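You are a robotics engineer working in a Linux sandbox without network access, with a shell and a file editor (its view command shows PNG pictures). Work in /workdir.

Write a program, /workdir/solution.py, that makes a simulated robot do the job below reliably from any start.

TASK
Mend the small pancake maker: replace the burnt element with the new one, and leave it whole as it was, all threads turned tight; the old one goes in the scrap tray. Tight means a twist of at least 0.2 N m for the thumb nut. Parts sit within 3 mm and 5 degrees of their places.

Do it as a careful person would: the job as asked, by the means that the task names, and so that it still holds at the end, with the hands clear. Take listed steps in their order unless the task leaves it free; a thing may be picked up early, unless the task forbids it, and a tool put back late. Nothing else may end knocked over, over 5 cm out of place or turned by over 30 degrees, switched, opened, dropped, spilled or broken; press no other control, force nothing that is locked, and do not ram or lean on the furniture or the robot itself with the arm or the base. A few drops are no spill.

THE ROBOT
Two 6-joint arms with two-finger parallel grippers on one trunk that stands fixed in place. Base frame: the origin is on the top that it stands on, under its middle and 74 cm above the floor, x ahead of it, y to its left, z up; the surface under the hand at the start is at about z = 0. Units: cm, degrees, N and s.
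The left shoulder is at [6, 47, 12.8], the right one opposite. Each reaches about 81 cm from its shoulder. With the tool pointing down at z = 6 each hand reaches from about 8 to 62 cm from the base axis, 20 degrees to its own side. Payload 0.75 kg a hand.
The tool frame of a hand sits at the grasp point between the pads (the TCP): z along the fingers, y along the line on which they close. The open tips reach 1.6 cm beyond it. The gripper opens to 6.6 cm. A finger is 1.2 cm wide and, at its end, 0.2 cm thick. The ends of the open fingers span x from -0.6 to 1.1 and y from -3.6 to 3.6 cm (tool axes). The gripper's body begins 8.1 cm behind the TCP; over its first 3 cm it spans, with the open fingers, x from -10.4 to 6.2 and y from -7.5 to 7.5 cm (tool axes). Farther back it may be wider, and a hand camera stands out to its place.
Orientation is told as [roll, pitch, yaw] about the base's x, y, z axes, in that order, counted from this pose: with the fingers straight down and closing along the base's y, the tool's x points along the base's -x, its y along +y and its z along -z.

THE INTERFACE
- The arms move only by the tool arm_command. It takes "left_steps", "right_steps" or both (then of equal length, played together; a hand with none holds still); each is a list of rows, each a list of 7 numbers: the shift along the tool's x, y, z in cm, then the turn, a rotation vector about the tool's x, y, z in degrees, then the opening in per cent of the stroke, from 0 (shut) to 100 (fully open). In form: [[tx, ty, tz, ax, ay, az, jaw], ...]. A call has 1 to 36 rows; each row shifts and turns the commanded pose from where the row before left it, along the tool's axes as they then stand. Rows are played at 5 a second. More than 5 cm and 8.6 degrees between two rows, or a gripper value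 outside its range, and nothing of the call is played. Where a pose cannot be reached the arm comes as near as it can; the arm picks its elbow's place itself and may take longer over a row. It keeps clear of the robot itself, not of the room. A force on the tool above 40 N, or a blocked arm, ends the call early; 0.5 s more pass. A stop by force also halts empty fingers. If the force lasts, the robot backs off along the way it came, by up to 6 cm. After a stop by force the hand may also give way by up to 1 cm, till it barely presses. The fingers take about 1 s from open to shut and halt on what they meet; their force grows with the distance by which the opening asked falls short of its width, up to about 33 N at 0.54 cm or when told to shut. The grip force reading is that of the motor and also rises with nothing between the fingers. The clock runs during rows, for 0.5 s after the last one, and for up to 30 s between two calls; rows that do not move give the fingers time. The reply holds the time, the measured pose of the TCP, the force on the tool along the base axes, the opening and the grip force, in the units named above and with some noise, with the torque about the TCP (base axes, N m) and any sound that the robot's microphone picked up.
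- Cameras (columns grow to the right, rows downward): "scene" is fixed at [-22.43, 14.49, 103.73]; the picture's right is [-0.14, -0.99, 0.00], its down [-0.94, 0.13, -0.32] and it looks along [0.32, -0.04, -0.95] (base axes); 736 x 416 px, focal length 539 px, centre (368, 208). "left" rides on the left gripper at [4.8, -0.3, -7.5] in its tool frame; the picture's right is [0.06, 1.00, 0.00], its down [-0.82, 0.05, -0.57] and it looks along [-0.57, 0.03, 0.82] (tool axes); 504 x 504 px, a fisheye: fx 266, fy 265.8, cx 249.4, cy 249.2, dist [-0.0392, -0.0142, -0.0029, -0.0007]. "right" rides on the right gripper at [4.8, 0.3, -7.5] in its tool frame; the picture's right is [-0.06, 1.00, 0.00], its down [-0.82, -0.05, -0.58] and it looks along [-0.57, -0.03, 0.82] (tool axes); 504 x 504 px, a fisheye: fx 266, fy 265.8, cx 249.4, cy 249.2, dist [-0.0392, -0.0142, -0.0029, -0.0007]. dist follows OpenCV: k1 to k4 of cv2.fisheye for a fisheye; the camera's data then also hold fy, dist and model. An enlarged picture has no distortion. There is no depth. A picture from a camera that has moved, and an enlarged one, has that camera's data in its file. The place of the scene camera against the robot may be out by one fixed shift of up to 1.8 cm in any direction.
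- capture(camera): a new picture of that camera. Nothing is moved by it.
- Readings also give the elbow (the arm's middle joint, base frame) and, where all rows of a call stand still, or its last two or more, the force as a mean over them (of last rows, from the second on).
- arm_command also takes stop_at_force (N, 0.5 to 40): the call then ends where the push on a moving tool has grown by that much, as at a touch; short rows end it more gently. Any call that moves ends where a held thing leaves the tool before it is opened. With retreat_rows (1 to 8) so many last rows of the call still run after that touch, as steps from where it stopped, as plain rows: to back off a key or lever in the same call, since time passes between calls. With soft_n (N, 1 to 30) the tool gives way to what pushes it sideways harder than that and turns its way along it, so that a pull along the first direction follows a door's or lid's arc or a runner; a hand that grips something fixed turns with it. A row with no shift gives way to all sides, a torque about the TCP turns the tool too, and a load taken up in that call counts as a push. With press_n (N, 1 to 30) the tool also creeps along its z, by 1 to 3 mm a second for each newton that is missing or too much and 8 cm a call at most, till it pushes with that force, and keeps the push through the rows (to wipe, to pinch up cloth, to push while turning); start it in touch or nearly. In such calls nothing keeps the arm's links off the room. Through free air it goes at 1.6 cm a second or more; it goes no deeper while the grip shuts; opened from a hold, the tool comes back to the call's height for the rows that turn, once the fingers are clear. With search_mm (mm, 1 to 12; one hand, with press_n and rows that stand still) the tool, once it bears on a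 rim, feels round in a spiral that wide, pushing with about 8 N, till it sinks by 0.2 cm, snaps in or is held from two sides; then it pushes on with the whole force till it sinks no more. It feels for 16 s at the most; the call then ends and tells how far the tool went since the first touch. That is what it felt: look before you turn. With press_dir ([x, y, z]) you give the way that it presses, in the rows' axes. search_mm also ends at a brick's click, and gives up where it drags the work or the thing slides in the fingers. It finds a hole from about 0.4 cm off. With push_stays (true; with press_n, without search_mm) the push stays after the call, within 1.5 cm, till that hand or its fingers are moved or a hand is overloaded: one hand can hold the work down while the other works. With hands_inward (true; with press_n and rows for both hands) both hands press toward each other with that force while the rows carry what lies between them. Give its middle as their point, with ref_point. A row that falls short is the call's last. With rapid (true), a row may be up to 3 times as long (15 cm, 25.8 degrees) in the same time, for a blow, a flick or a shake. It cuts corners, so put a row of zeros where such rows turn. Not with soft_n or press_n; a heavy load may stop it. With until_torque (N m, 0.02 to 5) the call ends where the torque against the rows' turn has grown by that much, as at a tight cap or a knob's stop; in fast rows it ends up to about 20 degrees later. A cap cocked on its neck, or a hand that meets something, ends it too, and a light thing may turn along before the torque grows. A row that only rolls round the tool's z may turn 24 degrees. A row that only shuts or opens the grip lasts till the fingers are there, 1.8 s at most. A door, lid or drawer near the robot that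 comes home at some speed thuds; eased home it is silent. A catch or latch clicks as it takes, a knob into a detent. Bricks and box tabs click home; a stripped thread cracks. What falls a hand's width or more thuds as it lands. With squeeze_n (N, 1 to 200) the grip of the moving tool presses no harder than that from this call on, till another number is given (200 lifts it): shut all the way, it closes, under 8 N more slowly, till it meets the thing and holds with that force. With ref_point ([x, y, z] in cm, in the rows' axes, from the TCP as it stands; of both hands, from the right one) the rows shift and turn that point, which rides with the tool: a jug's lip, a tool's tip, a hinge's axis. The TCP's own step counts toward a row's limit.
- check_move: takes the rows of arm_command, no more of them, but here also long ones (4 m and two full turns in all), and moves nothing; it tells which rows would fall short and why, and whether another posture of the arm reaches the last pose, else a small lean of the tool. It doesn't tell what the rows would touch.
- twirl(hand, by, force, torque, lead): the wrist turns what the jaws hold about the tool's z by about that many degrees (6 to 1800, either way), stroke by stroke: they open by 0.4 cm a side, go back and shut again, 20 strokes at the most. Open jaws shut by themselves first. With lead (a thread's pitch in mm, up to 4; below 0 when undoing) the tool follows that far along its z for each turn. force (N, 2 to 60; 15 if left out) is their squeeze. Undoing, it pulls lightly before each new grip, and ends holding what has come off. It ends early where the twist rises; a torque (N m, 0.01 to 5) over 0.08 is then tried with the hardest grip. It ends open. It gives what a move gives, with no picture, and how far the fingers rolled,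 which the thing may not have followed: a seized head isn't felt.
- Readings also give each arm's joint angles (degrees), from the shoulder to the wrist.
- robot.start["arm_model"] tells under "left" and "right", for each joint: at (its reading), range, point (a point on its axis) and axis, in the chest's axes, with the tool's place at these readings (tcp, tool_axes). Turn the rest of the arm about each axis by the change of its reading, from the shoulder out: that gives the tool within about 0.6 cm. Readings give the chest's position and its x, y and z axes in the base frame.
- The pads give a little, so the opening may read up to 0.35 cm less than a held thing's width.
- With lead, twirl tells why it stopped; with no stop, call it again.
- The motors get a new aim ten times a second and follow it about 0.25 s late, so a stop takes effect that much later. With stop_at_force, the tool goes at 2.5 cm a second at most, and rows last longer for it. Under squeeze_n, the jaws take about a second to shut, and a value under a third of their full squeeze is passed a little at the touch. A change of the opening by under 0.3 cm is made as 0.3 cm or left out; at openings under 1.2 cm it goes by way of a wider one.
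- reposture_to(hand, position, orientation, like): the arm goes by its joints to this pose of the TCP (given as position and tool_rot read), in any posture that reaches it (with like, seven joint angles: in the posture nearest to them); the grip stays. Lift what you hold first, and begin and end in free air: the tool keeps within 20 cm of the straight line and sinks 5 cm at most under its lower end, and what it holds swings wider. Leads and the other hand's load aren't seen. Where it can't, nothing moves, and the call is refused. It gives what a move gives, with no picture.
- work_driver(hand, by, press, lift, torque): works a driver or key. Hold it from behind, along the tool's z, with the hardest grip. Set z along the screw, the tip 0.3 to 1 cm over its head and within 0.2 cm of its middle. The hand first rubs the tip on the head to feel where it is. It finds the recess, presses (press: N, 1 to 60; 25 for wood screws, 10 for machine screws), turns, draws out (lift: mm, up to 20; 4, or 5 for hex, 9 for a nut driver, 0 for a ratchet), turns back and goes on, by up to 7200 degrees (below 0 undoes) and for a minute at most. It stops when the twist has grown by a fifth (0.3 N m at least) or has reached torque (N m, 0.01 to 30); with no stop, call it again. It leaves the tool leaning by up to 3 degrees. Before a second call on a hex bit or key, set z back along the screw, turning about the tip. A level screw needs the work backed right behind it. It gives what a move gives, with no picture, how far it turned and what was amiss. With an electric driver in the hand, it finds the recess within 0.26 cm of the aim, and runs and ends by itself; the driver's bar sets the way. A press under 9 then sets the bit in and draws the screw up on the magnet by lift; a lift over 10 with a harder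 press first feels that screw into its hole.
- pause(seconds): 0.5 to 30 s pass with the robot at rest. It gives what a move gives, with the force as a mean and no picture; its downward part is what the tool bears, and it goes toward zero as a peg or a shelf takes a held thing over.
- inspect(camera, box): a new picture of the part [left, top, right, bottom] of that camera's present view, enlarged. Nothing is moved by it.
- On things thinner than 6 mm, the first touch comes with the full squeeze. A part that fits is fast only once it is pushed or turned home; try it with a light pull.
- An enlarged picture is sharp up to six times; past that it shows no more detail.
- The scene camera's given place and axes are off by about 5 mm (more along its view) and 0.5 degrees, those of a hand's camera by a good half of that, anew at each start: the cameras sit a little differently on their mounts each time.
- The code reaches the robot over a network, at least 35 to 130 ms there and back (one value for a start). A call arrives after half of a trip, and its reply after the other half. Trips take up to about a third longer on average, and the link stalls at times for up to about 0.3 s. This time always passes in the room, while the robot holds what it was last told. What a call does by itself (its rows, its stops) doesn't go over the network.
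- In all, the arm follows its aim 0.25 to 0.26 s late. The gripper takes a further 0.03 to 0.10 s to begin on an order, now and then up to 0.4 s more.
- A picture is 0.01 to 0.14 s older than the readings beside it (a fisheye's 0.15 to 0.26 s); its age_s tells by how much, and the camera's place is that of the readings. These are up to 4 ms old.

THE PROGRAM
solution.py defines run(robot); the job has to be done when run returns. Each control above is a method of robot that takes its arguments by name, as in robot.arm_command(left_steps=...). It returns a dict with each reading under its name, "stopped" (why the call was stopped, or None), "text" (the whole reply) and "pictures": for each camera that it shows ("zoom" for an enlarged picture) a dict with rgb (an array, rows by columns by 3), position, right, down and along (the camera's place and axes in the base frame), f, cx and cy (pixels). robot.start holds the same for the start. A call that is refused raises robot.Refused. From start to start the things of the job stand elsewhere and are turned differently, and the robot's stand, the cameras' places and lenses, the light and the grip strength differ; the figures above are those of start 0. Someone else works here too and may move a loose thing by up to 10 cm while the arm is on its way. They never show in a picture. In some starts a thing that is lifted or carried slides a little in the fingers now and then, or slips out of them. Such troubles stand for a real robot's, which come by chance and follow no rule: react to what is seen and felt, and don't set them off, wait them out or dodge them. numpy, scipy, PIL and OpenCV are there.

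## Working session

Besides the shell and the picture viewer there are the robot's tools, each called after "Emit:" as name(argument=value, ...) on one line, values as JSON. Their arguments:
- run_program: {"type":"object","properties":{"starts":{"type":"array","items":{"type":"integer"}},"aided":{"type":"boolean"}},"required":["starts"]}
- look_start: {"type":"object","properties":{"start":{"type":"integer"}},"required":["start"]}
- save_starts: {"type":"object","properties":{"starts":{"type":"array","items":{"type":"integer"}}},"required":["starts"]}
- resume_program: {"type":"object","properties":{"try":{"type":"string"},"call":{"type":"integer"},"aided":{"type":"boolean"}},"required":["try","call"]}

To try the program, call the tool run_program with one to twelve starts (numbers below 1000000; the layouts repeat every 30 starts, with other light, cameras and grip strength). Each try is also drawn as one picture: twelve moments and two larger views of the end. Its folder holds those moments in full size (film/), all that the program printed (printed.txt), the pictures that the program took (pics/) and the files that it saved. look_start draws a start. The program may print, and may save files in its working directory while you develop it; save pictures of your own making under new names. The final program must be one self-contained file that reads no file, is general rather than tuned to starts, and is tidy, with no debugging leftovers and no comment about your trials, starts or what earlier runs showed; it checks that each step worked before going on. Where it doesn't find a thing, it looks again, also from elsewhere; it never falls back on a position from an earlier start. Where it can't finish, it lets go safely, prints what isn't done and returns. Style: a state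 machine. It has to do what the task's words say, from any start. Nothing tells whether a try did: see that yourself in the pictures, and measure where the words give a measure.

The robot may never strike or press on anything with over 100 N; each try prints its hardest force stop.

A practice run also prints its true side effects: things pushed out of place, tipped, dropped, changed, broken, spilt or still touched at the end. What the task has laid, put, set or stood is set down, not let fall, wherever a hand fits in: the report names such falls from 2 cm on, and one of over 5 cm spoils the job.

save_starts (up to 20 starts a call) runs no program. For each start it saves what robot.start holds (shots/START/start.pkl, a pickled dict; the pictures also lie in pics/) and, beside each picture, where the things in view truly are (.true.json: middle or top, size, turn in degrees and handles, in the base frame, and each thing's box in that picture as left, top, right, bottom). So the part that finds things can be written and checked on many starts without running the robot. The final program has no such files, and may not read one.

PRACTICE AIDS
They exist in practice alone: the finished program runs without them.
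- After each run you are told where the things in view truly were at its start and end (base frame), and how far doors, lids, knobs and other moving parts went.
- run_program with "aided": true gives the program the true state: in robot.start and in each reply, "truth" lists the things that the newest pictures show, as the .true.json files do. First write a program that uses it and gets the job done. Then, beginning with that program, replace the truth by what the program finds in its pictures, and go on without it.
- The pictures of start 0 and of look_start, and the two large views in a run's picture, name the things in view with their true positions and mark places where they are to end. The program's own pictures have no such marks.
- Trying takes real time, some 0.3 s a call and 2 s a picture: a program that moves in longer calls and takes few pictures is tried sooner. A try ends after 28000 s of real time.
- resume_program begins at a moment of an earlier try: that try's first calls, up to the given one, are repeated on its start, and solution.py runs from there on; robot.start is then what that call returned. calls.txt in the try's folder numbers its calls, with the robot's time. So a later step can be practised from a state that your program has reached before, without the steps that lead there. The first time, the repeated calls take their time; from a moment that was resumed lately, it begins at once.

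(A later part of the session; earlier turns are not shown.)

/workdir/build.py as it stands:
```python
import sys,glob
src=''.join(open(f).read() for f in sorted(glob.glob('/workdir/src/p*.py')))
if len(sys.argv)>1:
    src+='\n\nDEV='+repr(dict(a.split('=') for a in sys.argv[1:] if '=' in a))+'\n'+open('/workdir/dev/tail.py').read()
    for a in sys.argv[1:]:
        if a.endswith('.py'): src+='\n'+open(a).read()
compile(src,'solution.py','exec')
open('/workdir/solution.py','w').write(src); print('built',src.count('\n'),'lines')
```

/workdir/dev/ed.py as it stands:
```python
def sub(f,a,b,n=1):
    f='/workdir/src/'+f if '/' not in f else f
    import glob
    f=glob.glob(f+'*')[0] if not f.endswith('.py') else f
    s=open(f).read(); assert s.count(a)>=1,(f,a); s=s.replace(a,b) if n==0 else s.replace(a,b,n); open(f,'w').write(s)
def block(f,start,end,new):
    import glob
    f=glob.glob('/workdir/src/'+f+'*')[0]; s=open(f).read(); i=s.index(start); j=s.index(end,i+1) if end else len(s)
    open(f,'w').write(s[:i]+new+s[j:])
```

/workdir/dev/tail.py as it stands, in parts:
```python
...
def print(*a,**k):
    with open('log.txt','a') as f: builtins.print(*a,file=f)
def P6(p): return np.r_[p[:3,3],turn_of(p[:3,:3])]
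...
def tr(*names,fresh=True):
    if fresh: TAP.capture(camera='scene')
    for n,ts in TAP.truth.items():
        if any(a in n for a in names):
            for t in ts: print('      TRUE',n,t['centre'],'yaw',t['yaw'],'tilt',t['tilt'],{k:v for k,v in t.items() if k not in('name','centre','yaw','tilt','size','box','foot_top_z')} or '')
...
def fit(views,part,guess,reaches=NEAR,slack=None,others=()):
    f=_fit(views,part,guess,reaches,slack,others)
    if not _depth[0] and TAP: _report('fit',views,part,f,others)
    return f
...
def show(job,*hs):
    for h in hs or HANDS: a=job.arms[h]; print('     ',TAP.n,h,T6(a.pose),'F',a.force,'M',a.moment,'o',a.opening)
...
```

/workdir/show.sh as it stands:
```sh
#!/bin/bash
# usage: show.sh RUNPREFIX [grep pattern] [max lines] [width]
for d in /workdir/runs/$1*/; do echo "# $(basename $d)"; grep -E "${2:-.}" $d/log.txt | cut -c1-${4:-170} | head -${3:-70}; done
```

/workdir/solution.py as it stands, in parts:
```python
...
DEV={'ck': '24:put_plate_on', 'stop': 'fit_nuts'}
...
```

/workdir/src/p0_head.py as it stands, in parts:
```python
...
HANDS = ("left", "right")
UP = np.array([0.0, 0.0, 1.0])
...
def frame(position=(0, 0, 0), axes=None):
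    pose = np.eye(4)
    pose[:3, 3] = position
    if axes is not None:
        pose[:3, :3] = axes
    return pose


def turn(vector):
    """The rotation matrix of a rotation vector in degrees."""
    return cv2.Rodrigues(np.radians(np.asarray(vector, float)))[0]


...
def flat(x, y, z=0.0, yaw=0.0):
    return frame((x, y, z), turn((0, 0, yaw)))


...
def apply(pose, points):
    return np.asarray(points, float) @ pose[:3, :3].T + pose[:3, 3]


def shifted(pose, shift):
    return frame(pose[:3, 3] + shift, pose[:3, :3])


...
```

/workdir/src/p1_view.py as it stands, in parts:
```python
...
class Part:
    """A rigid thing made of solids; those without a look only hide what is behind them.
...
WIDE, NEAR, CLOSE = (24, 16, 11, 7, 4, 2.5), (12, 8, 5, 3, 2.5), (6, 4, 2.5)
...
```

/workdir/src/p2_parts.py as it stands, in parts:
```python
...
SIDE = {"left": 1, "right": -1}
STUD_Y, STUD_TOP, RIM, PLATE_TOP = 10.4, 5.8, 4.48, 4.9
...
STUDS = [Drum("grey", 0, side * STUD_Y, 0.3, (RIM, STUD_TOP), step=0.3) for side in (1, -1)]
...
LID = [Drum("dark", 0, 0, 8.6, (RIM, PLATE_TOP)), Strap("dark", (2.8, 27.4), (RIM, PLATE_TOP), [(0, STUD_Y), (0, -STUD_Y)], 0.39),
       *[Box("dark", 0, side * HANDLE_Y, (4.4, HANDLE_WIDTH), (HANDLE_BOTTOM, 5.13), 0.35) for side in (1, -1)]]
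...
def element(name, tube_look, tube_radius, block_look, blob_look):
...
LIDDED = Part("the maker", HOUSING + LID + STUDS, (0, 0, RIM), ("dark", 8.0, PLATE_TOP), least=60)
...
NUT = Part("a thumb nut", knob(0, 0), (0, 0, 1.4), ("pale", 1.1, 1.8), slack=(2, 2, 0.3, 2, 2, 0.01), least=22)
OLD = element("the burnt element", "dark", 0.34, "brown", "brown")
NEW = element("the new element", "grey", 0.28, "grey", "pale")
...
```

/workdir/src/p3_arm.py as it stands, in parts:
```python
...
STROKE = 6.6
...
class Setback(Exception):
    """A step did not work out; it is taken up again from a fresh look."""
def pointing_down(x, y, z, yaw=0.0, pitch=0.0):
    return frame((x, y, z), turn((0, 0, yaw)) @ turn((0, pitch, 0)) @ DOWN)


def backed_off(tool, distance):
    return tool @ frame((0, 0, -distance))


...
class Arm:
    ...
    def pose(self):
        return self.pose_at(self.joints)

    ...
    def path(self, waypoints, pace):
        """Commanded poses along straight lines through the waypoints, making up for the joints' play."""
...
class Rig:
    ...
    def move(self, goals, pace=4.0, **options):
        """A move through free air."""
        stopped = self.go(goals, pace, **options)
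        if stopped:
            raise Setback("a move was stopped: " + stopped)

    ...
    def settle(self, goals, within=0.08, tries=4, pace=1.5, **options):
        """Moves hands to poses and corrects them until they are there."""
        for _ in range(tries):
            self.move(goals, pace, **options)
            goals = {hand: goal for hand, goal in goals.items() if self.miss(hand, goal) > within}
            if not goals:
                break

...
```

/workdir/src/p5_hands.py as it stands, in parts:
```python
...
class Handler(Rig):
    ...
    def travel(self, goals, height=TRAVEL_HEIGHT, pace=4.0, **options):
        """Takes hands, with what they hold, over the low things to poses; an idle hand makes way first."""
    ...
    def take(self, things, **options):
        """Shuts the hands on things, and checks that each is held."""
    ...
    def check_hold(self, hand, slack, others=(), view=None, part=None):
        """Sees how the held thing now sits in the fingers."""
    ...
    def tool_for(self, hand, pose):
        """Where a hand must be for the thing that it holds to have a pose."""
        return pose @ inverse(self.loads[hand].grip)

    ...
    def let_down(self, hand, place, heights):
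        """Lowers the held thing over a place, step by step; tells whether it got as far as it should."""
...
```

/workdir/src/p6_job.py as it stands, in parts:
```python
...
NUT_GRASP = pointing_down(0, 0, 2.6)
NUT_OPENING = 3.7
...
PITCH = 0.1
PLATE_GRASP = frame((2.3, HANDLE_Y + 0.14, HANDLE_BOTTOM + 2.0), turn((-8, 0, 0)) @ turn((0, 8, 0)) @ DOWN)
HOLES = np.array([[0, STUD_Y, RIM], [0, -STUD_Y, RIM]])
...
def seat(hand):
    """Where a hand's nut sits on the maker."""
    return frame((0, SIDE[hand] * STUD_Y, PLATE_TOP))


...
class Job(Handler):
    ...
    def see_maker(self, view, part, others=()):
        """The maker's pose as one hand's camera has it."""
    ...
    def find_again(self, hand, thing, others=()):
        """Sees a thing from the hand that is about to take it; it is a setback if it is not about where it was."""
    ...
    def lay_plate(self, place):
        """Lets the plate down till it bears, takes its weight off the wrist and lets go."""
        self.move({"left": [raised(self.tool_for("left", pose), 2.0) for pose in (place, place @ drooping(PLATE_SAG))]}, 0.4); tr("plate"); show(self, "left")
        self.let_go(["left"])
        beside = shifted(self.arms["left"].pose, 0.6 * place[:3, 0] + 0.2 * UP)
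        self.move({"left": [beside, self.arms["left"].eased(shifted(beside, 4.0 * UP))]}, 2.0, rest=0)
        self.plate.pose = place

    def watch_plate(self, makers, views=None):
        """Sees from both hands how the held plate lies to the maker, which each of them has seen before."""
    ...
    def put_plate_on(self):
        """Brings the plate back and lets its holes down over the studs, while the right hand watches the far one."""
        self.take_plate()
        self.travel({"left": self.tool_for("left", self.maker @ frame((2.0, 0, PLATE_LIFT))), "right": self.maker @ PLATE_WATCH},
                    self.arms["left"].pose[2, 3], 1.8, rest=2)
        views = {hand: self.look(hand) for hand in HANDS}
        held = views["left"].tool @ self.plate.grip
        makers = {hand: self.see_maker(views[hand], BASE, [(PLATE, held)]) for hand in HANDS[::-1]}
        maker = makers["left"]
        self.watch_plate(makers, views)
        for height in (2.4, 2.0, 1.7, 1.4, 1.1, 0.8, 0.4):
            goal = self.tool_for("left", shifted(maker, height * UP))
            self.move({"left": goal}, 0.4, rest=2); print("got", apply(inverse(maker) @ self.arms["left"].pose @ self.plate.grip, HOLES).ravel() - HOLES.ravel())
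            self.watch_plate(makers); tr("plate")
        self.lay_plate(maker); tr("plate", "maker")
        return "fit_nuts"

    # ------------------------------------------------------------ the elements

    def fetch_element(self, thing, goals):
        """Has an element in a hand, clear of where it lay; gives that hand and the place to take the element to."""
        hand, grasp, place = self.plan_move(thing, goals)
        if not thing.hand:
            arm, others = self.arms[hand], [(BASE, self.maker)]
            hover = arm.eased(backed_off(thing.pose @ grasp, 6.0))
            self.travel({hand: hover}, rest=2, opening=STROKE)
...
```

```bash
cd /workdir && ./show.sh 036 . 80 150
```

```text
# 036_start18
resumed /workdir/runs/024_start18/ck_173_put_plate_on.pkl
== put_plate_on at call 173 t 290
   (175) fit PLATE: [ 12.69  25.14  -3.22  -0.38  -0.78 -60.48] mid [12.65 25.2   1.26] share 0.94 n 137
   (175) fit PLATE: [ 12.65  25.2   -3.23  -0.03  -0.01 -60.51] mid [12.65 25.2   1.25] share 0.95 n 139
      178 left [ 26.48  30.36   2.23  -3.11  11.07 -61.39] F [-0.9  0.6 14.5] M [ 0.19 -0.08  0.  ] o 3.53
   (180) fit PLATE: [ 12.94  25.38  -3.18   0.01   0.09 -60.5 ] mid [12.95 25.38  1.3 ] share 0.86 n 75
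grip [ 2.55 14.56  5.36 -7.68  7.3  -0.52]
      TRUE well plate [12.9, 25.4, 3.7] yaw -151.0 tilt 1 
      TRUE small pancake maker [26.7, 10.9, 2.9] yaw -90.0 tilt 0 
   (183) fit PLATE_HELD: [ 12.79  25.48  -0.71   0.09  -1.23 -61.19] mid [26.29 30.71  3.7 ] share 0.99 n 90
grip [  2.55  14.64   5.29 -11.46   9.29   0.  ] 2.54
      TRUE well plate [12.9, 25.5, 8.0] yaw -151.0 tilt 1 
   (188) fit BASE: [26.66 11.08 -0.07  0.41 -0.4  -1.33] mid [26.63 11.05  4.41] share 0.91 n 127
   (188) fit BASE: [26.56 10.92 -0.07 -0.23 -0.31 -1.13] mid [26.53 10.93  4.41] share 0.95 n 74
   (188) fit PLATE_HELD: [28.89 11.08  3.56 -0.87 -0.74 -0.57] mid [30.98 25.52  7.57] share 0.95 n 190
rel [ 2.35  0.2   3.61 -0.64 -0.43  0.56] holes [2.22 0.25 3.5  2.42 0.25 3.73]
got [-0.08  0.02  2.27  0.    0.02  2.23]
   (191) fit PLATE_HELD: [26.56 10.94  2.22 -0.27 -0.88 -0.96] mid [28.74 25.33  6.38] share 0.92 n 215
rel [ 0.02  0.02  2.29 -0.04 -0.57  0.16] holes [-0.06  0.02  2.28  0.    0.02  2.29]
      TRUE well plate [26.9, 10.9, 6.3] yaw -90.0 tilt 1 
got [ 0.08 -0.09  2.09  0.08 -0.09  2.05]
   (195) fit PLATE_HELD: [26.7  10.85  1.97 -0.11 -0.76 -1.13] mid [28.93 25.21  6.17] share 0.94 n 223
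rel [ 0.16 -0.07  2.03  0.12 -0.45 -0.  ] holes [ 0.12 -0.08  2.05  0.12 -0.08  2.01]
      TRUE well plate [27.0, 10.8, 6.1] yaw -91.0 tilt 1 
got [-0.05 -0.01  1.71  0.07 -0.01  1.82]
   (199) fit PLATE_HELD: [26.59 10.88  1.69 -0.67 -0.11 -0.67] mid [28.75 25.31  5.72] share 0.96 n 233
rel [ 0.04 -0.04  1.75 -0.44  0.2   0.46] holes [-0.03 -0.    1.67  0.14 -0.    1.83]
      TRUE well plate [26.9, 10.9, 5.8] yaw -90.0 tilt 2 
got [0.07 0.02 1.41 0.03 0.02 1.38]
   (203) fit PLATE_HELD: [26.62 10.94  1.29 -0.17 -0.37 -1.25] mid [28.91 25.31  5.46] share 0.86 n 208
rel [ 0.08  0.02  1.36  0.06 -0.06 -0.12] holes [0.09 0.02 1.37 0.05 0.02 1.35]
      TRUE well plate [26.9, 10.9, 5.4] yaw -91.0 tilt 2 
got [-0.03 -0.    1.15 -0.09 -0.    1.16]
   (207) fit PLATE_HELD: [26.59 10.89  1.08 -0.17 -0.9  -1.15] mid [28.81 25.26  5.27] share 0.91 n 224
rel [ 0.04 -0.03  1.14  0.07 -0.59 -0.02] holes [-0.   -0.03  1.15 -0.01 -0.03  1.13]
      TRUE well plate [26.9, 10.8, 5.2] yaw -91.0 tilt 1 
got [-0.11  0.    0.67 -0.07  0.    0.54]
   (211) fit PLATE_HELD: [26.46 10.93  0.49  0.14  0.11 -0.91] mid [28.7  25.29  4.72] share 0.92 n 221
rel [-0.09  0.01  0.56  0.36  0.43  0.22] holes [-0.1  -0.02  0.62 -0.02 -0.02  0.49]
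      TRUE well plate [26.8, 10.9, 4.6] yaw -90.0 tilt 2 
got [ 0.   -0.04  0.47 -0.06 -0.04  0.56]
   (215) fit PLATE_HELD: [26.56 10.84  0.42 -0.54 -0.36 -1.22] mid [28.84 25.23  4.5 ] share 0.95 n 237
rel [ 0.01 -0.08  0.48 -0.31 -0.05 -0.09] holes [ 0.03 -0.05  0.43 -0.01 -0.05  0.54]
      TRUE well plate [26.9, 10.8, 4.6] yaw -91.0 tilt 2 
      TRUE well plate [26.9, 10.8, 4.2] yaw -91.0 tilt 0 
      218 left [29.48 25.43  5.46 -7.81 11.81 -1.44] F [-3.1  3.5  1.7] M [ 0.35 -0.09  0.  ] o 2.51
      TRUE well plate [26.9, 10.8, 4.2] yaw -91.0 tilt 0 
      TRUE small pancake maker [26.7, 10.9, 2.9] yaw -90.0 tilt 0 
== fit_nuts at call 221 t 333
END call 221 t 333.1 real 77
```

```bash
cd /workdir && cat > /tmp/e.py <<'EOF'
import sys; sys.path.insert(0,'dev')
from ed import *
sub('p6','HANDLE_BOTTOM + 2.0), turn((-8','HANDLE_BOTTOM + 2.08), turn((-8')
block('p6','''        for height in (2.4, 2.0, 1.7, 1.4, 1.1, 0.8, 0.4):''','    # ------------------------------------------------------------ the elements','''        for heights in [(2.3, 1.8)] + [(1.7,)] * 4:
            for height in heights:
                self.move({"left": self.tool_for("left", shifted(maker, height * UP))}, 0.4, rest=2)
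                self.watch_plate(makers)
            self.let_down("left", maker, (1.5, 1.2, 0.8))
            if self.watch_plate(makers)[:, 2].max() < 1.1:
                self.lay_plate(maker); tr("plate", "maker")
                return "set_nuts_on"
        raise Setback("the plate does not go over the studs")

''')
sub('p2','OLD = element(','STUD = Part("a stud", STUDS[:1], (0, STUD_Y, STUD_TOP), least=8)\nOLD = element(')
EOF
python3 /tmp/e.py; cat > /tmp/t.py <<'EOF'
def dev_fit_nuts(self):
    hands=HANDS
    G=lambda h: flat(*self.nuts[h].pose[:3,3])@NUT_GRASP
    self.travel({h:backed_off(G(h),4.5) for h in hands},rest=2,opening=STROKE)
    for h in hands: self.nuts[h].pose=flat(*self.nuts[h].pose[:2,3]); self.find_again(h,self.nuts[h])
    tr('nut')
    self.settle({h:backed_off(G(h),2.4) for h in hands},0.15,opening=NUT_OPENING+.5); self.settle({h:G(h) for h in hands},pace=1.0); show(self)
    self.take({h:self.nuts[h] for h in hands},squeeze_n=200)
    self.travel({h:self.maker@seat(h)@frame((2.2,0,0))@backed_off(NUT_GRASP,1.9) for h in hands},9.3,3.0,rest=2)
    st={}
    for h in hands:
        print('grip',P6(self.nuts[h].grip))
        view=self.check_hold(h,(0.2,0.2,0.15,.5,.5,0.01)); print('grip',P6(self.nuts[h].grip))
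        o=[(NUT,view.tool@self.nuts[h].grip)]
        maker=self.see_maker(view,LIDDED,o)
        g=maker@frame((0,(SIDE[h]-1)*STUD_Y,0)); f=fit([view],STUD,g,CLOSE,(0.15,0.15,0.02,.1,.1,.01),o+[(Part('',LID,(0,0,0)),maker)])
        st[h]=apply(f.pose,(0,STUD_Y,PLATE_TOP)); print('stud',st[h],'model',apply(g,(0,STUD_Y,PLATE_TOP)))
    tr('nut','maker')
    def tool(h,d):
        T=pointing_down(0,0,0); return shifted(T,st[h]+d-(T@self.nuts[h].grip)[:3,3])
    def rel(): return [ (self.arms[h].pose@self.nuts[h].grip)[:3,3]-st[h] for h in hands]
    for dx,dy in eval(DEV['V']):
        print('OFFSET',dx,dy)
        for z in(1.5,1.2,0.95,0.7,0.4):
            self.move({h:tool(h,np.array([dx,dy,z])) for h in hands},0.4,rest=2)
            print(' z',z,*rel(),[self.arms[h].force[2] for h in hands])
        tr('nut')
        for h in hands: self.check_hold(h,(0.2,0.2,0.15,3,3,0.01)); print('grip',P6(self.nuts[h].grip))
    return 'next'
EOF
python3 build.py ck=36:fit_nuts stop=next "V=[(0,0),(0.2,0),(0,-0.2),(-0.35,0),(0,0)]" /tmp/t.py
```

```text
built 1627 lines
```

Emit:
resume_program(try="036_start18", call=221, aided=true)

```text
start 18: the program ran to its end; ended at 390 s after 54 calls; force stops 0; side effects: pm nut0 is still touched; pm nut1 is still touched; picture: runs/037_start18/film.png
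truly, at the start (base frame, cm): well plate middle [27.0, 11.0, 4.2], turned -90.0 degrees; new element middle [6.7, -22.5, 1.5], turned -59.0 degrees; thumb nut middle [27.0, 21.4, 6.0], turned -90.0 degrees; thumb nut middle [27.0, 0.6, 6.0], turned -90.0 degrees; scrap tray top [37.0, -16.5, 0.4], turned -90.0 degrees; leaflet middle [51.8, 19.7, 13.3], turned -84.0 degrees; scrap tray middle [37.0, -16.5, 1.8], turned -90.0 degrees; card insert middle [20.0, -16.0, 1.4], turned -90.0 degrees; small pancake maker middle [26.8, 11.0, 2.9], turned -90.0 degrees
truly, at the end (base frame, cm): well plate middle [26.8, 10.8, 4.2], turned -91.0 degrees; thumb nut middle [27.2, 21.1, 6.9], turned -161.0 degrees; thumb nut middle [26.7, 0.5, 6.6], turned 176.0 degrees; burnt element middle [37.2, -16.7, 1.9], turned 90.0 degrees; scrap tray top [37.0, -16.5, 0.4], turned -90.0 degrees; small pancake maker middle [26.6, 10.9, 2.9], turned -90.0 degrees; card insert middle [20.0, -16.0, 1.4], turned -90.0 degrees; scrap tray middle [37.0, -16.5, 1.8], turned -90.0 degrees; leaflet middle [51.8, 19.7, 13.3], turned -84.0 degrees
END 275
```

```bash
cd /workdir && ./show.sh 037 . 100 130
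```

```text
# 037_start18
resumed /workdir/runs/036_start18/ck_221_fit_nuts.pkl
== fit_nuts at call 221 t 333
   (223) fit NUT: [30.85 35.11 -0.02  1.69 -0.13 -0.  ] mid [30.85 35.07  1.38] share 0.98 n 62
   (224) fit NUT: [32.46 -0.95 -0.05 -0.01 -0.17  0.  ] mid [32.46 -0.95  1.35] share 1.00 n 64
      TRUE thumb nut [31.1, 35.0, 1.1] yaw -163.0 tilt 0 
      TRUE thumb nut [32.9, -1.1, 1.1] yaw 176.0 tilt 0 
      230 left [30.78 35.07  2.53 -0.13 -0.1   0.3 ] F [-0.3 -0.2  1.7] M [ 0.03  0.05 -0.03] o 4.19
      230 right [32.17 -1.26  2.15 -0.83  0.66 -0.27] F [ 2.6  5.5 -1.3] M [-0.08  0.    0.03] o 4.19
grip [ -0.15   0.02   2.46   0.01 179.66  -2.7 ]
   (233) fit NUT: [29.29 21.43  7.11  1.98 -0.73 -1.19] mid [29.27 21.38  8.51] share 0.89 n 31
grip [ -0.19   0.06   2.41   0.01 179.68  -2.7 ]
   (233) fit LIDDED: [26.61 11.06  0.01  0.33 -0.06 -1.49] mid [26.61 11.03  4.49] share 0.86 n 188
   (233) fit STUD: [26.62 11.11  0.01  0.33 -0.06 -1.49] mid [26.88 21.47  5.87] share 0.24 n 6 BAD
stud [26.88 21.47  4.97] model [26.88 21.43  4.97]
grip [ -0.43   0.32   2.16   0.56 178.97  -1.12]
   (234) fit NUT: [28.92  0.61  7.04  0.48 -1.09 -0.21] mid [28.9   0.6   8.44] share 0.85 n 29
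grip [ -0.39   0.02   2.18   0.56 178.97  -1.17]
   (234) fit LIDDED: [26.58 11.    0.01  0.08 -0.2  -1.48] mid [26.57 11.    4.49] share 0.68 n 148
   (234) fit STUD: [26.18 -9.71 -0.02  0.08 -0.2  -1.48] mid [26.43  0.68  5.79] share 0.32 n 8 BAD
stud [26.43  0.68  4.89] model [26.3   0.6   4.89]
      TRUE thumb nut [29.4, 21.2, 8.2] yaw -164.0 tilt 1 
      TRUE thumb nut [29.3, 0.4, 8.2] yaw 175.0 tilt 1 
      TRUE small pancake maker [26.7, 10.9, 2.9] yaw -90.0 tilt 0 
OFFSET 0 0
 z 1.5 [-0.02 -0.07  1.5 ] [ 0.11 -0.03  1.54] [np.float64(-0.9), np.float64(0.1)]
 z 1.2 [0.05 0.11 1.06] [ 0.08 -0.03  1.31] [np.float64(1.0), np.float64(1.0)]
 z 0.95 [-0.01 -0.03  1.06] [-0.06 -0.01  1.09] [np.float64(-0.8), np.float64(0.3)]
 z 0.7 [0.07 0.02 0.74] [ 0.05 -0.07  0.86] [np.float64(2.2), np.float64(1.5)]
 z 0.4 [0.02 0.08 0.5 ] [ 0.   -0.04  0.59] [np.float64(13.5), np.float64(11.5)]
      TRUE thumb nut [27.0, 21.3, 6.6] yaw -162.0 tilt 0 
      TRUE thumb nut [26.8, 0.5, 6.6] yaw 175.0 tilt 0 
   (242) fit NUT: [26.89 21.55  5.5   1.82  0.31 -0.07] mid [26.9  21.51  6.9 ] share 0.86 n 30
grip [  -0.15    0.07    2.4    -0.03 -179.49    3.01]
   (243) fit NUT: [26.47  0.68  5.45  1.04 -0.98 -0.1 ] mid [26.44  0.65  6.85] share 0.86 n 30
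grip [ -0.44   0.04   2.22   0.57 179.16  -1.73]
OFFSET 0.2 0
 z 1.5 [ 0.16 -0.1   1.42] [-0.04  0.16  1.13] [np.float64(-2.5), np.float64(-2.4)]
 z 1.2 [0.24 0.06 1.13] [ 0.13 -0.19  0.94] [np.float64(1.0), np.float64(-1.1)]
 z 0.95 [0.22 0.11 0.82] [0.33 0.31 1.33] [np.float64(3.1), np.float64(-0.5)]
 z 0.7 [ 0.2  -0.09  0.83] [0.19 0.01 0.83] [np.float64(0.0), np.float64(9.8)]
 z 0.4 [ 0.25 -0.13  0.81] [0.2  0.02 0.82] [np.float64(15.7), np.float64(10.3)]
      TRUE thumb nut [27.3, 21.1, 6.9] yaw -162.0 tilt 1 
      TRUE thumb nut [27.0, 0.5, 6.9] yaw 176.0 tilt 0 
   (250) fit NUT: [27.13 21.34  5.79  1.58 -0.1  -0.28] mid [27.13 21.31  7.19] share 0.86 n 30
grip [  -0.16    0.07    2.37   -0.02 -179.75    3.34]
   (251) fit NUT: [26.64  0.72  5.71  1.71 -0.38  0.34] mid [26.64  0.68  7.11] share 0.86 n 31
grip [ -0.44   0.05   2.26   0.59 179.72  -2.3 ]
OFFSET 0 -0.2
 z 1.5 [ 0.03 -0.12  1.18] [ 0.02 -0.46  0.83] [np.float64(-2.3), np.float64(-1.2)]
 z 1.2 [-0.11 -0.14  1.17] [ 0.21 -0.21  0.87] [np.float64(-1.3), np.float64(-0.6)]
 z 0.95 [-0.15 -0.27  0.84] [-0.15 -0.15  1.07] [np.float64(3.3), np.float64(0.3)]
 z 0.7 [-0.06 -0.33  0.85] [ 0.13 -0.13  1.  ] [np.float64(12.5), np.float64(1.3)]
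 z 0.4 [ 0.06 -0.38  0.82] [-0.01 -0.12  0.8 ] [np.float64(15.7), np.float64(6.7)]
      TRUE thumb nut [27.1, 20.8, 6.9] yaw -161.0 tilt 0 
      TRUE thumb nut [26.8, 0.3, 6.9] yaw 176.0 tilt 1 
   (258) fit NUT: [26.95 21.11  5.81  1.78 -0.25 -0.1 ] mid [26.95 21.06  7.21] share 0.91 n 31
grip [  -0.15    0.08    2.36   -0.02 -179.91    3.6 ]
   (259) fit NUT: [26.45  0.56  5.69  1.82 -0.72  0.33] mid [26.44  0.51  7.09] share 0.86 n 31
grip [ -0.47   0.05   2.28   0.58 179.49  -2.28]
OFFSET -0.35 0
 z 1.5 [-0.25  0.2   0.93] [-0.54 -0.06  1.14] [np.float64(-1.3), np.float64(-1.3)]
 z 1.2 [-0.42  0.02  1.34] [-0.29 -0.01  1.08] [np.float64(-1.9), np.float64(0.6)]
 z 0.95 [-0.31  0.08  0.83] [-0.32 -0.08  0.94] [np.float64(4.2), np.float64(-0.4)]
 z 0.7 [-0.3   0.07  0.83] [-0.42  0.1   0.79] [np.float64(6.7), np.float64(5.8)]
 z 0.4 [-0.16  0.12  0.55] [-0.39  0.13  0.78] [np.float64(16.5), np.float64(8.1)]
      TRUE thumb nut [26.9, 21.3, 6.6] yaw -161.0 tilt 0 
      TRUE thumb nut [26.4, 0.6, 6.9] yaw 176.0 tilt 1 
   (266) fit NUT: [26.72 21.59  5.54  2.24 -0.27  0.13] mid [26.71 21.53  6.94] share 0.88 n 30
grip [ -0.15   0.08   2.33   0.   179.56  -3.55]
   (267) fit NUT: [26.07  0.8   5.7   1.97 -0.98  0.54] mid [26.04  0.76  7.1 ] share 0.83 n 30
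grip [ -0.49   0.04   2.28   0.58 179.3   -2.35]
OFFSET 0 0
 z 1.5 [-0.1  -0.15  1.32] [ 0.07 -0.24  1.08] [np.float64(-2.2), np.float64(-0.3)]
 z 1.2 [-0.1  -0.04  1.2 ] [ 0.13 -0.18  1.12] [np.float64(0.3), np.float64(-0.4)]
 z 0.95 [ 0.14 -0.12  0.94] [-0.11  0.18  1.09] [np.float64(0.9), np.float64(-0.5)]
 z 0.7 [ 0.11 -0.08  0.88] [-0.01  0.1   0.73] [np.float64(7.8), np.float64(2.9)]
 z 0.4 [ 0.13 -0.11  0.86] [-0.11  0.06  0.46] [np.float64(19.3), np.float64(10.1)]
      TRUE thumb nut [27.2, 21.1, 6.9] yaw -161.0 tilt 0 
      TRUE thumb nut [26.7, 0.5, 6.6] yaw 176.0 tilt 0 
   (274) fit NUT: [27.04 21.36  5.86  1.96 -0.89 -0.18] mid [27.01 21.32  7.26] share 0.91 n 31
grip [ -0.15   0.08   2.33   0.   179.41  -3.58]
   (275) fit NUT: [26.36  0.74  5.38  1.74 -0.25  0.28] mid [26.35  0.7   6.78] share 0.86 n 31
grip [ -0.5    0.06   2.3    0.59 179.65  -2.41]
== next at call 275 t 390
END call 275 t 389.9 real 101
```

```bash
cd /workdir && F=runs/037_start18/fits; python3 - <<'EOF'
import cv2,glob,numpy as np
F='/workdir/runs/037_start18/fits/'
ims=[]
for f in sorted(glob.glob(F+'233*'))[1:]+sorted(glob.glob(F+'234*'))[1:]:
    im=cv2.imread(f)[150:560,250:750]; ims.append(im)
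cv2.imwrite('/tmp/m.png',np.vstack([np.hstack(ims[:2]),np.hstack(ims[2:])]))
EOF
```

```text
(no output)
```

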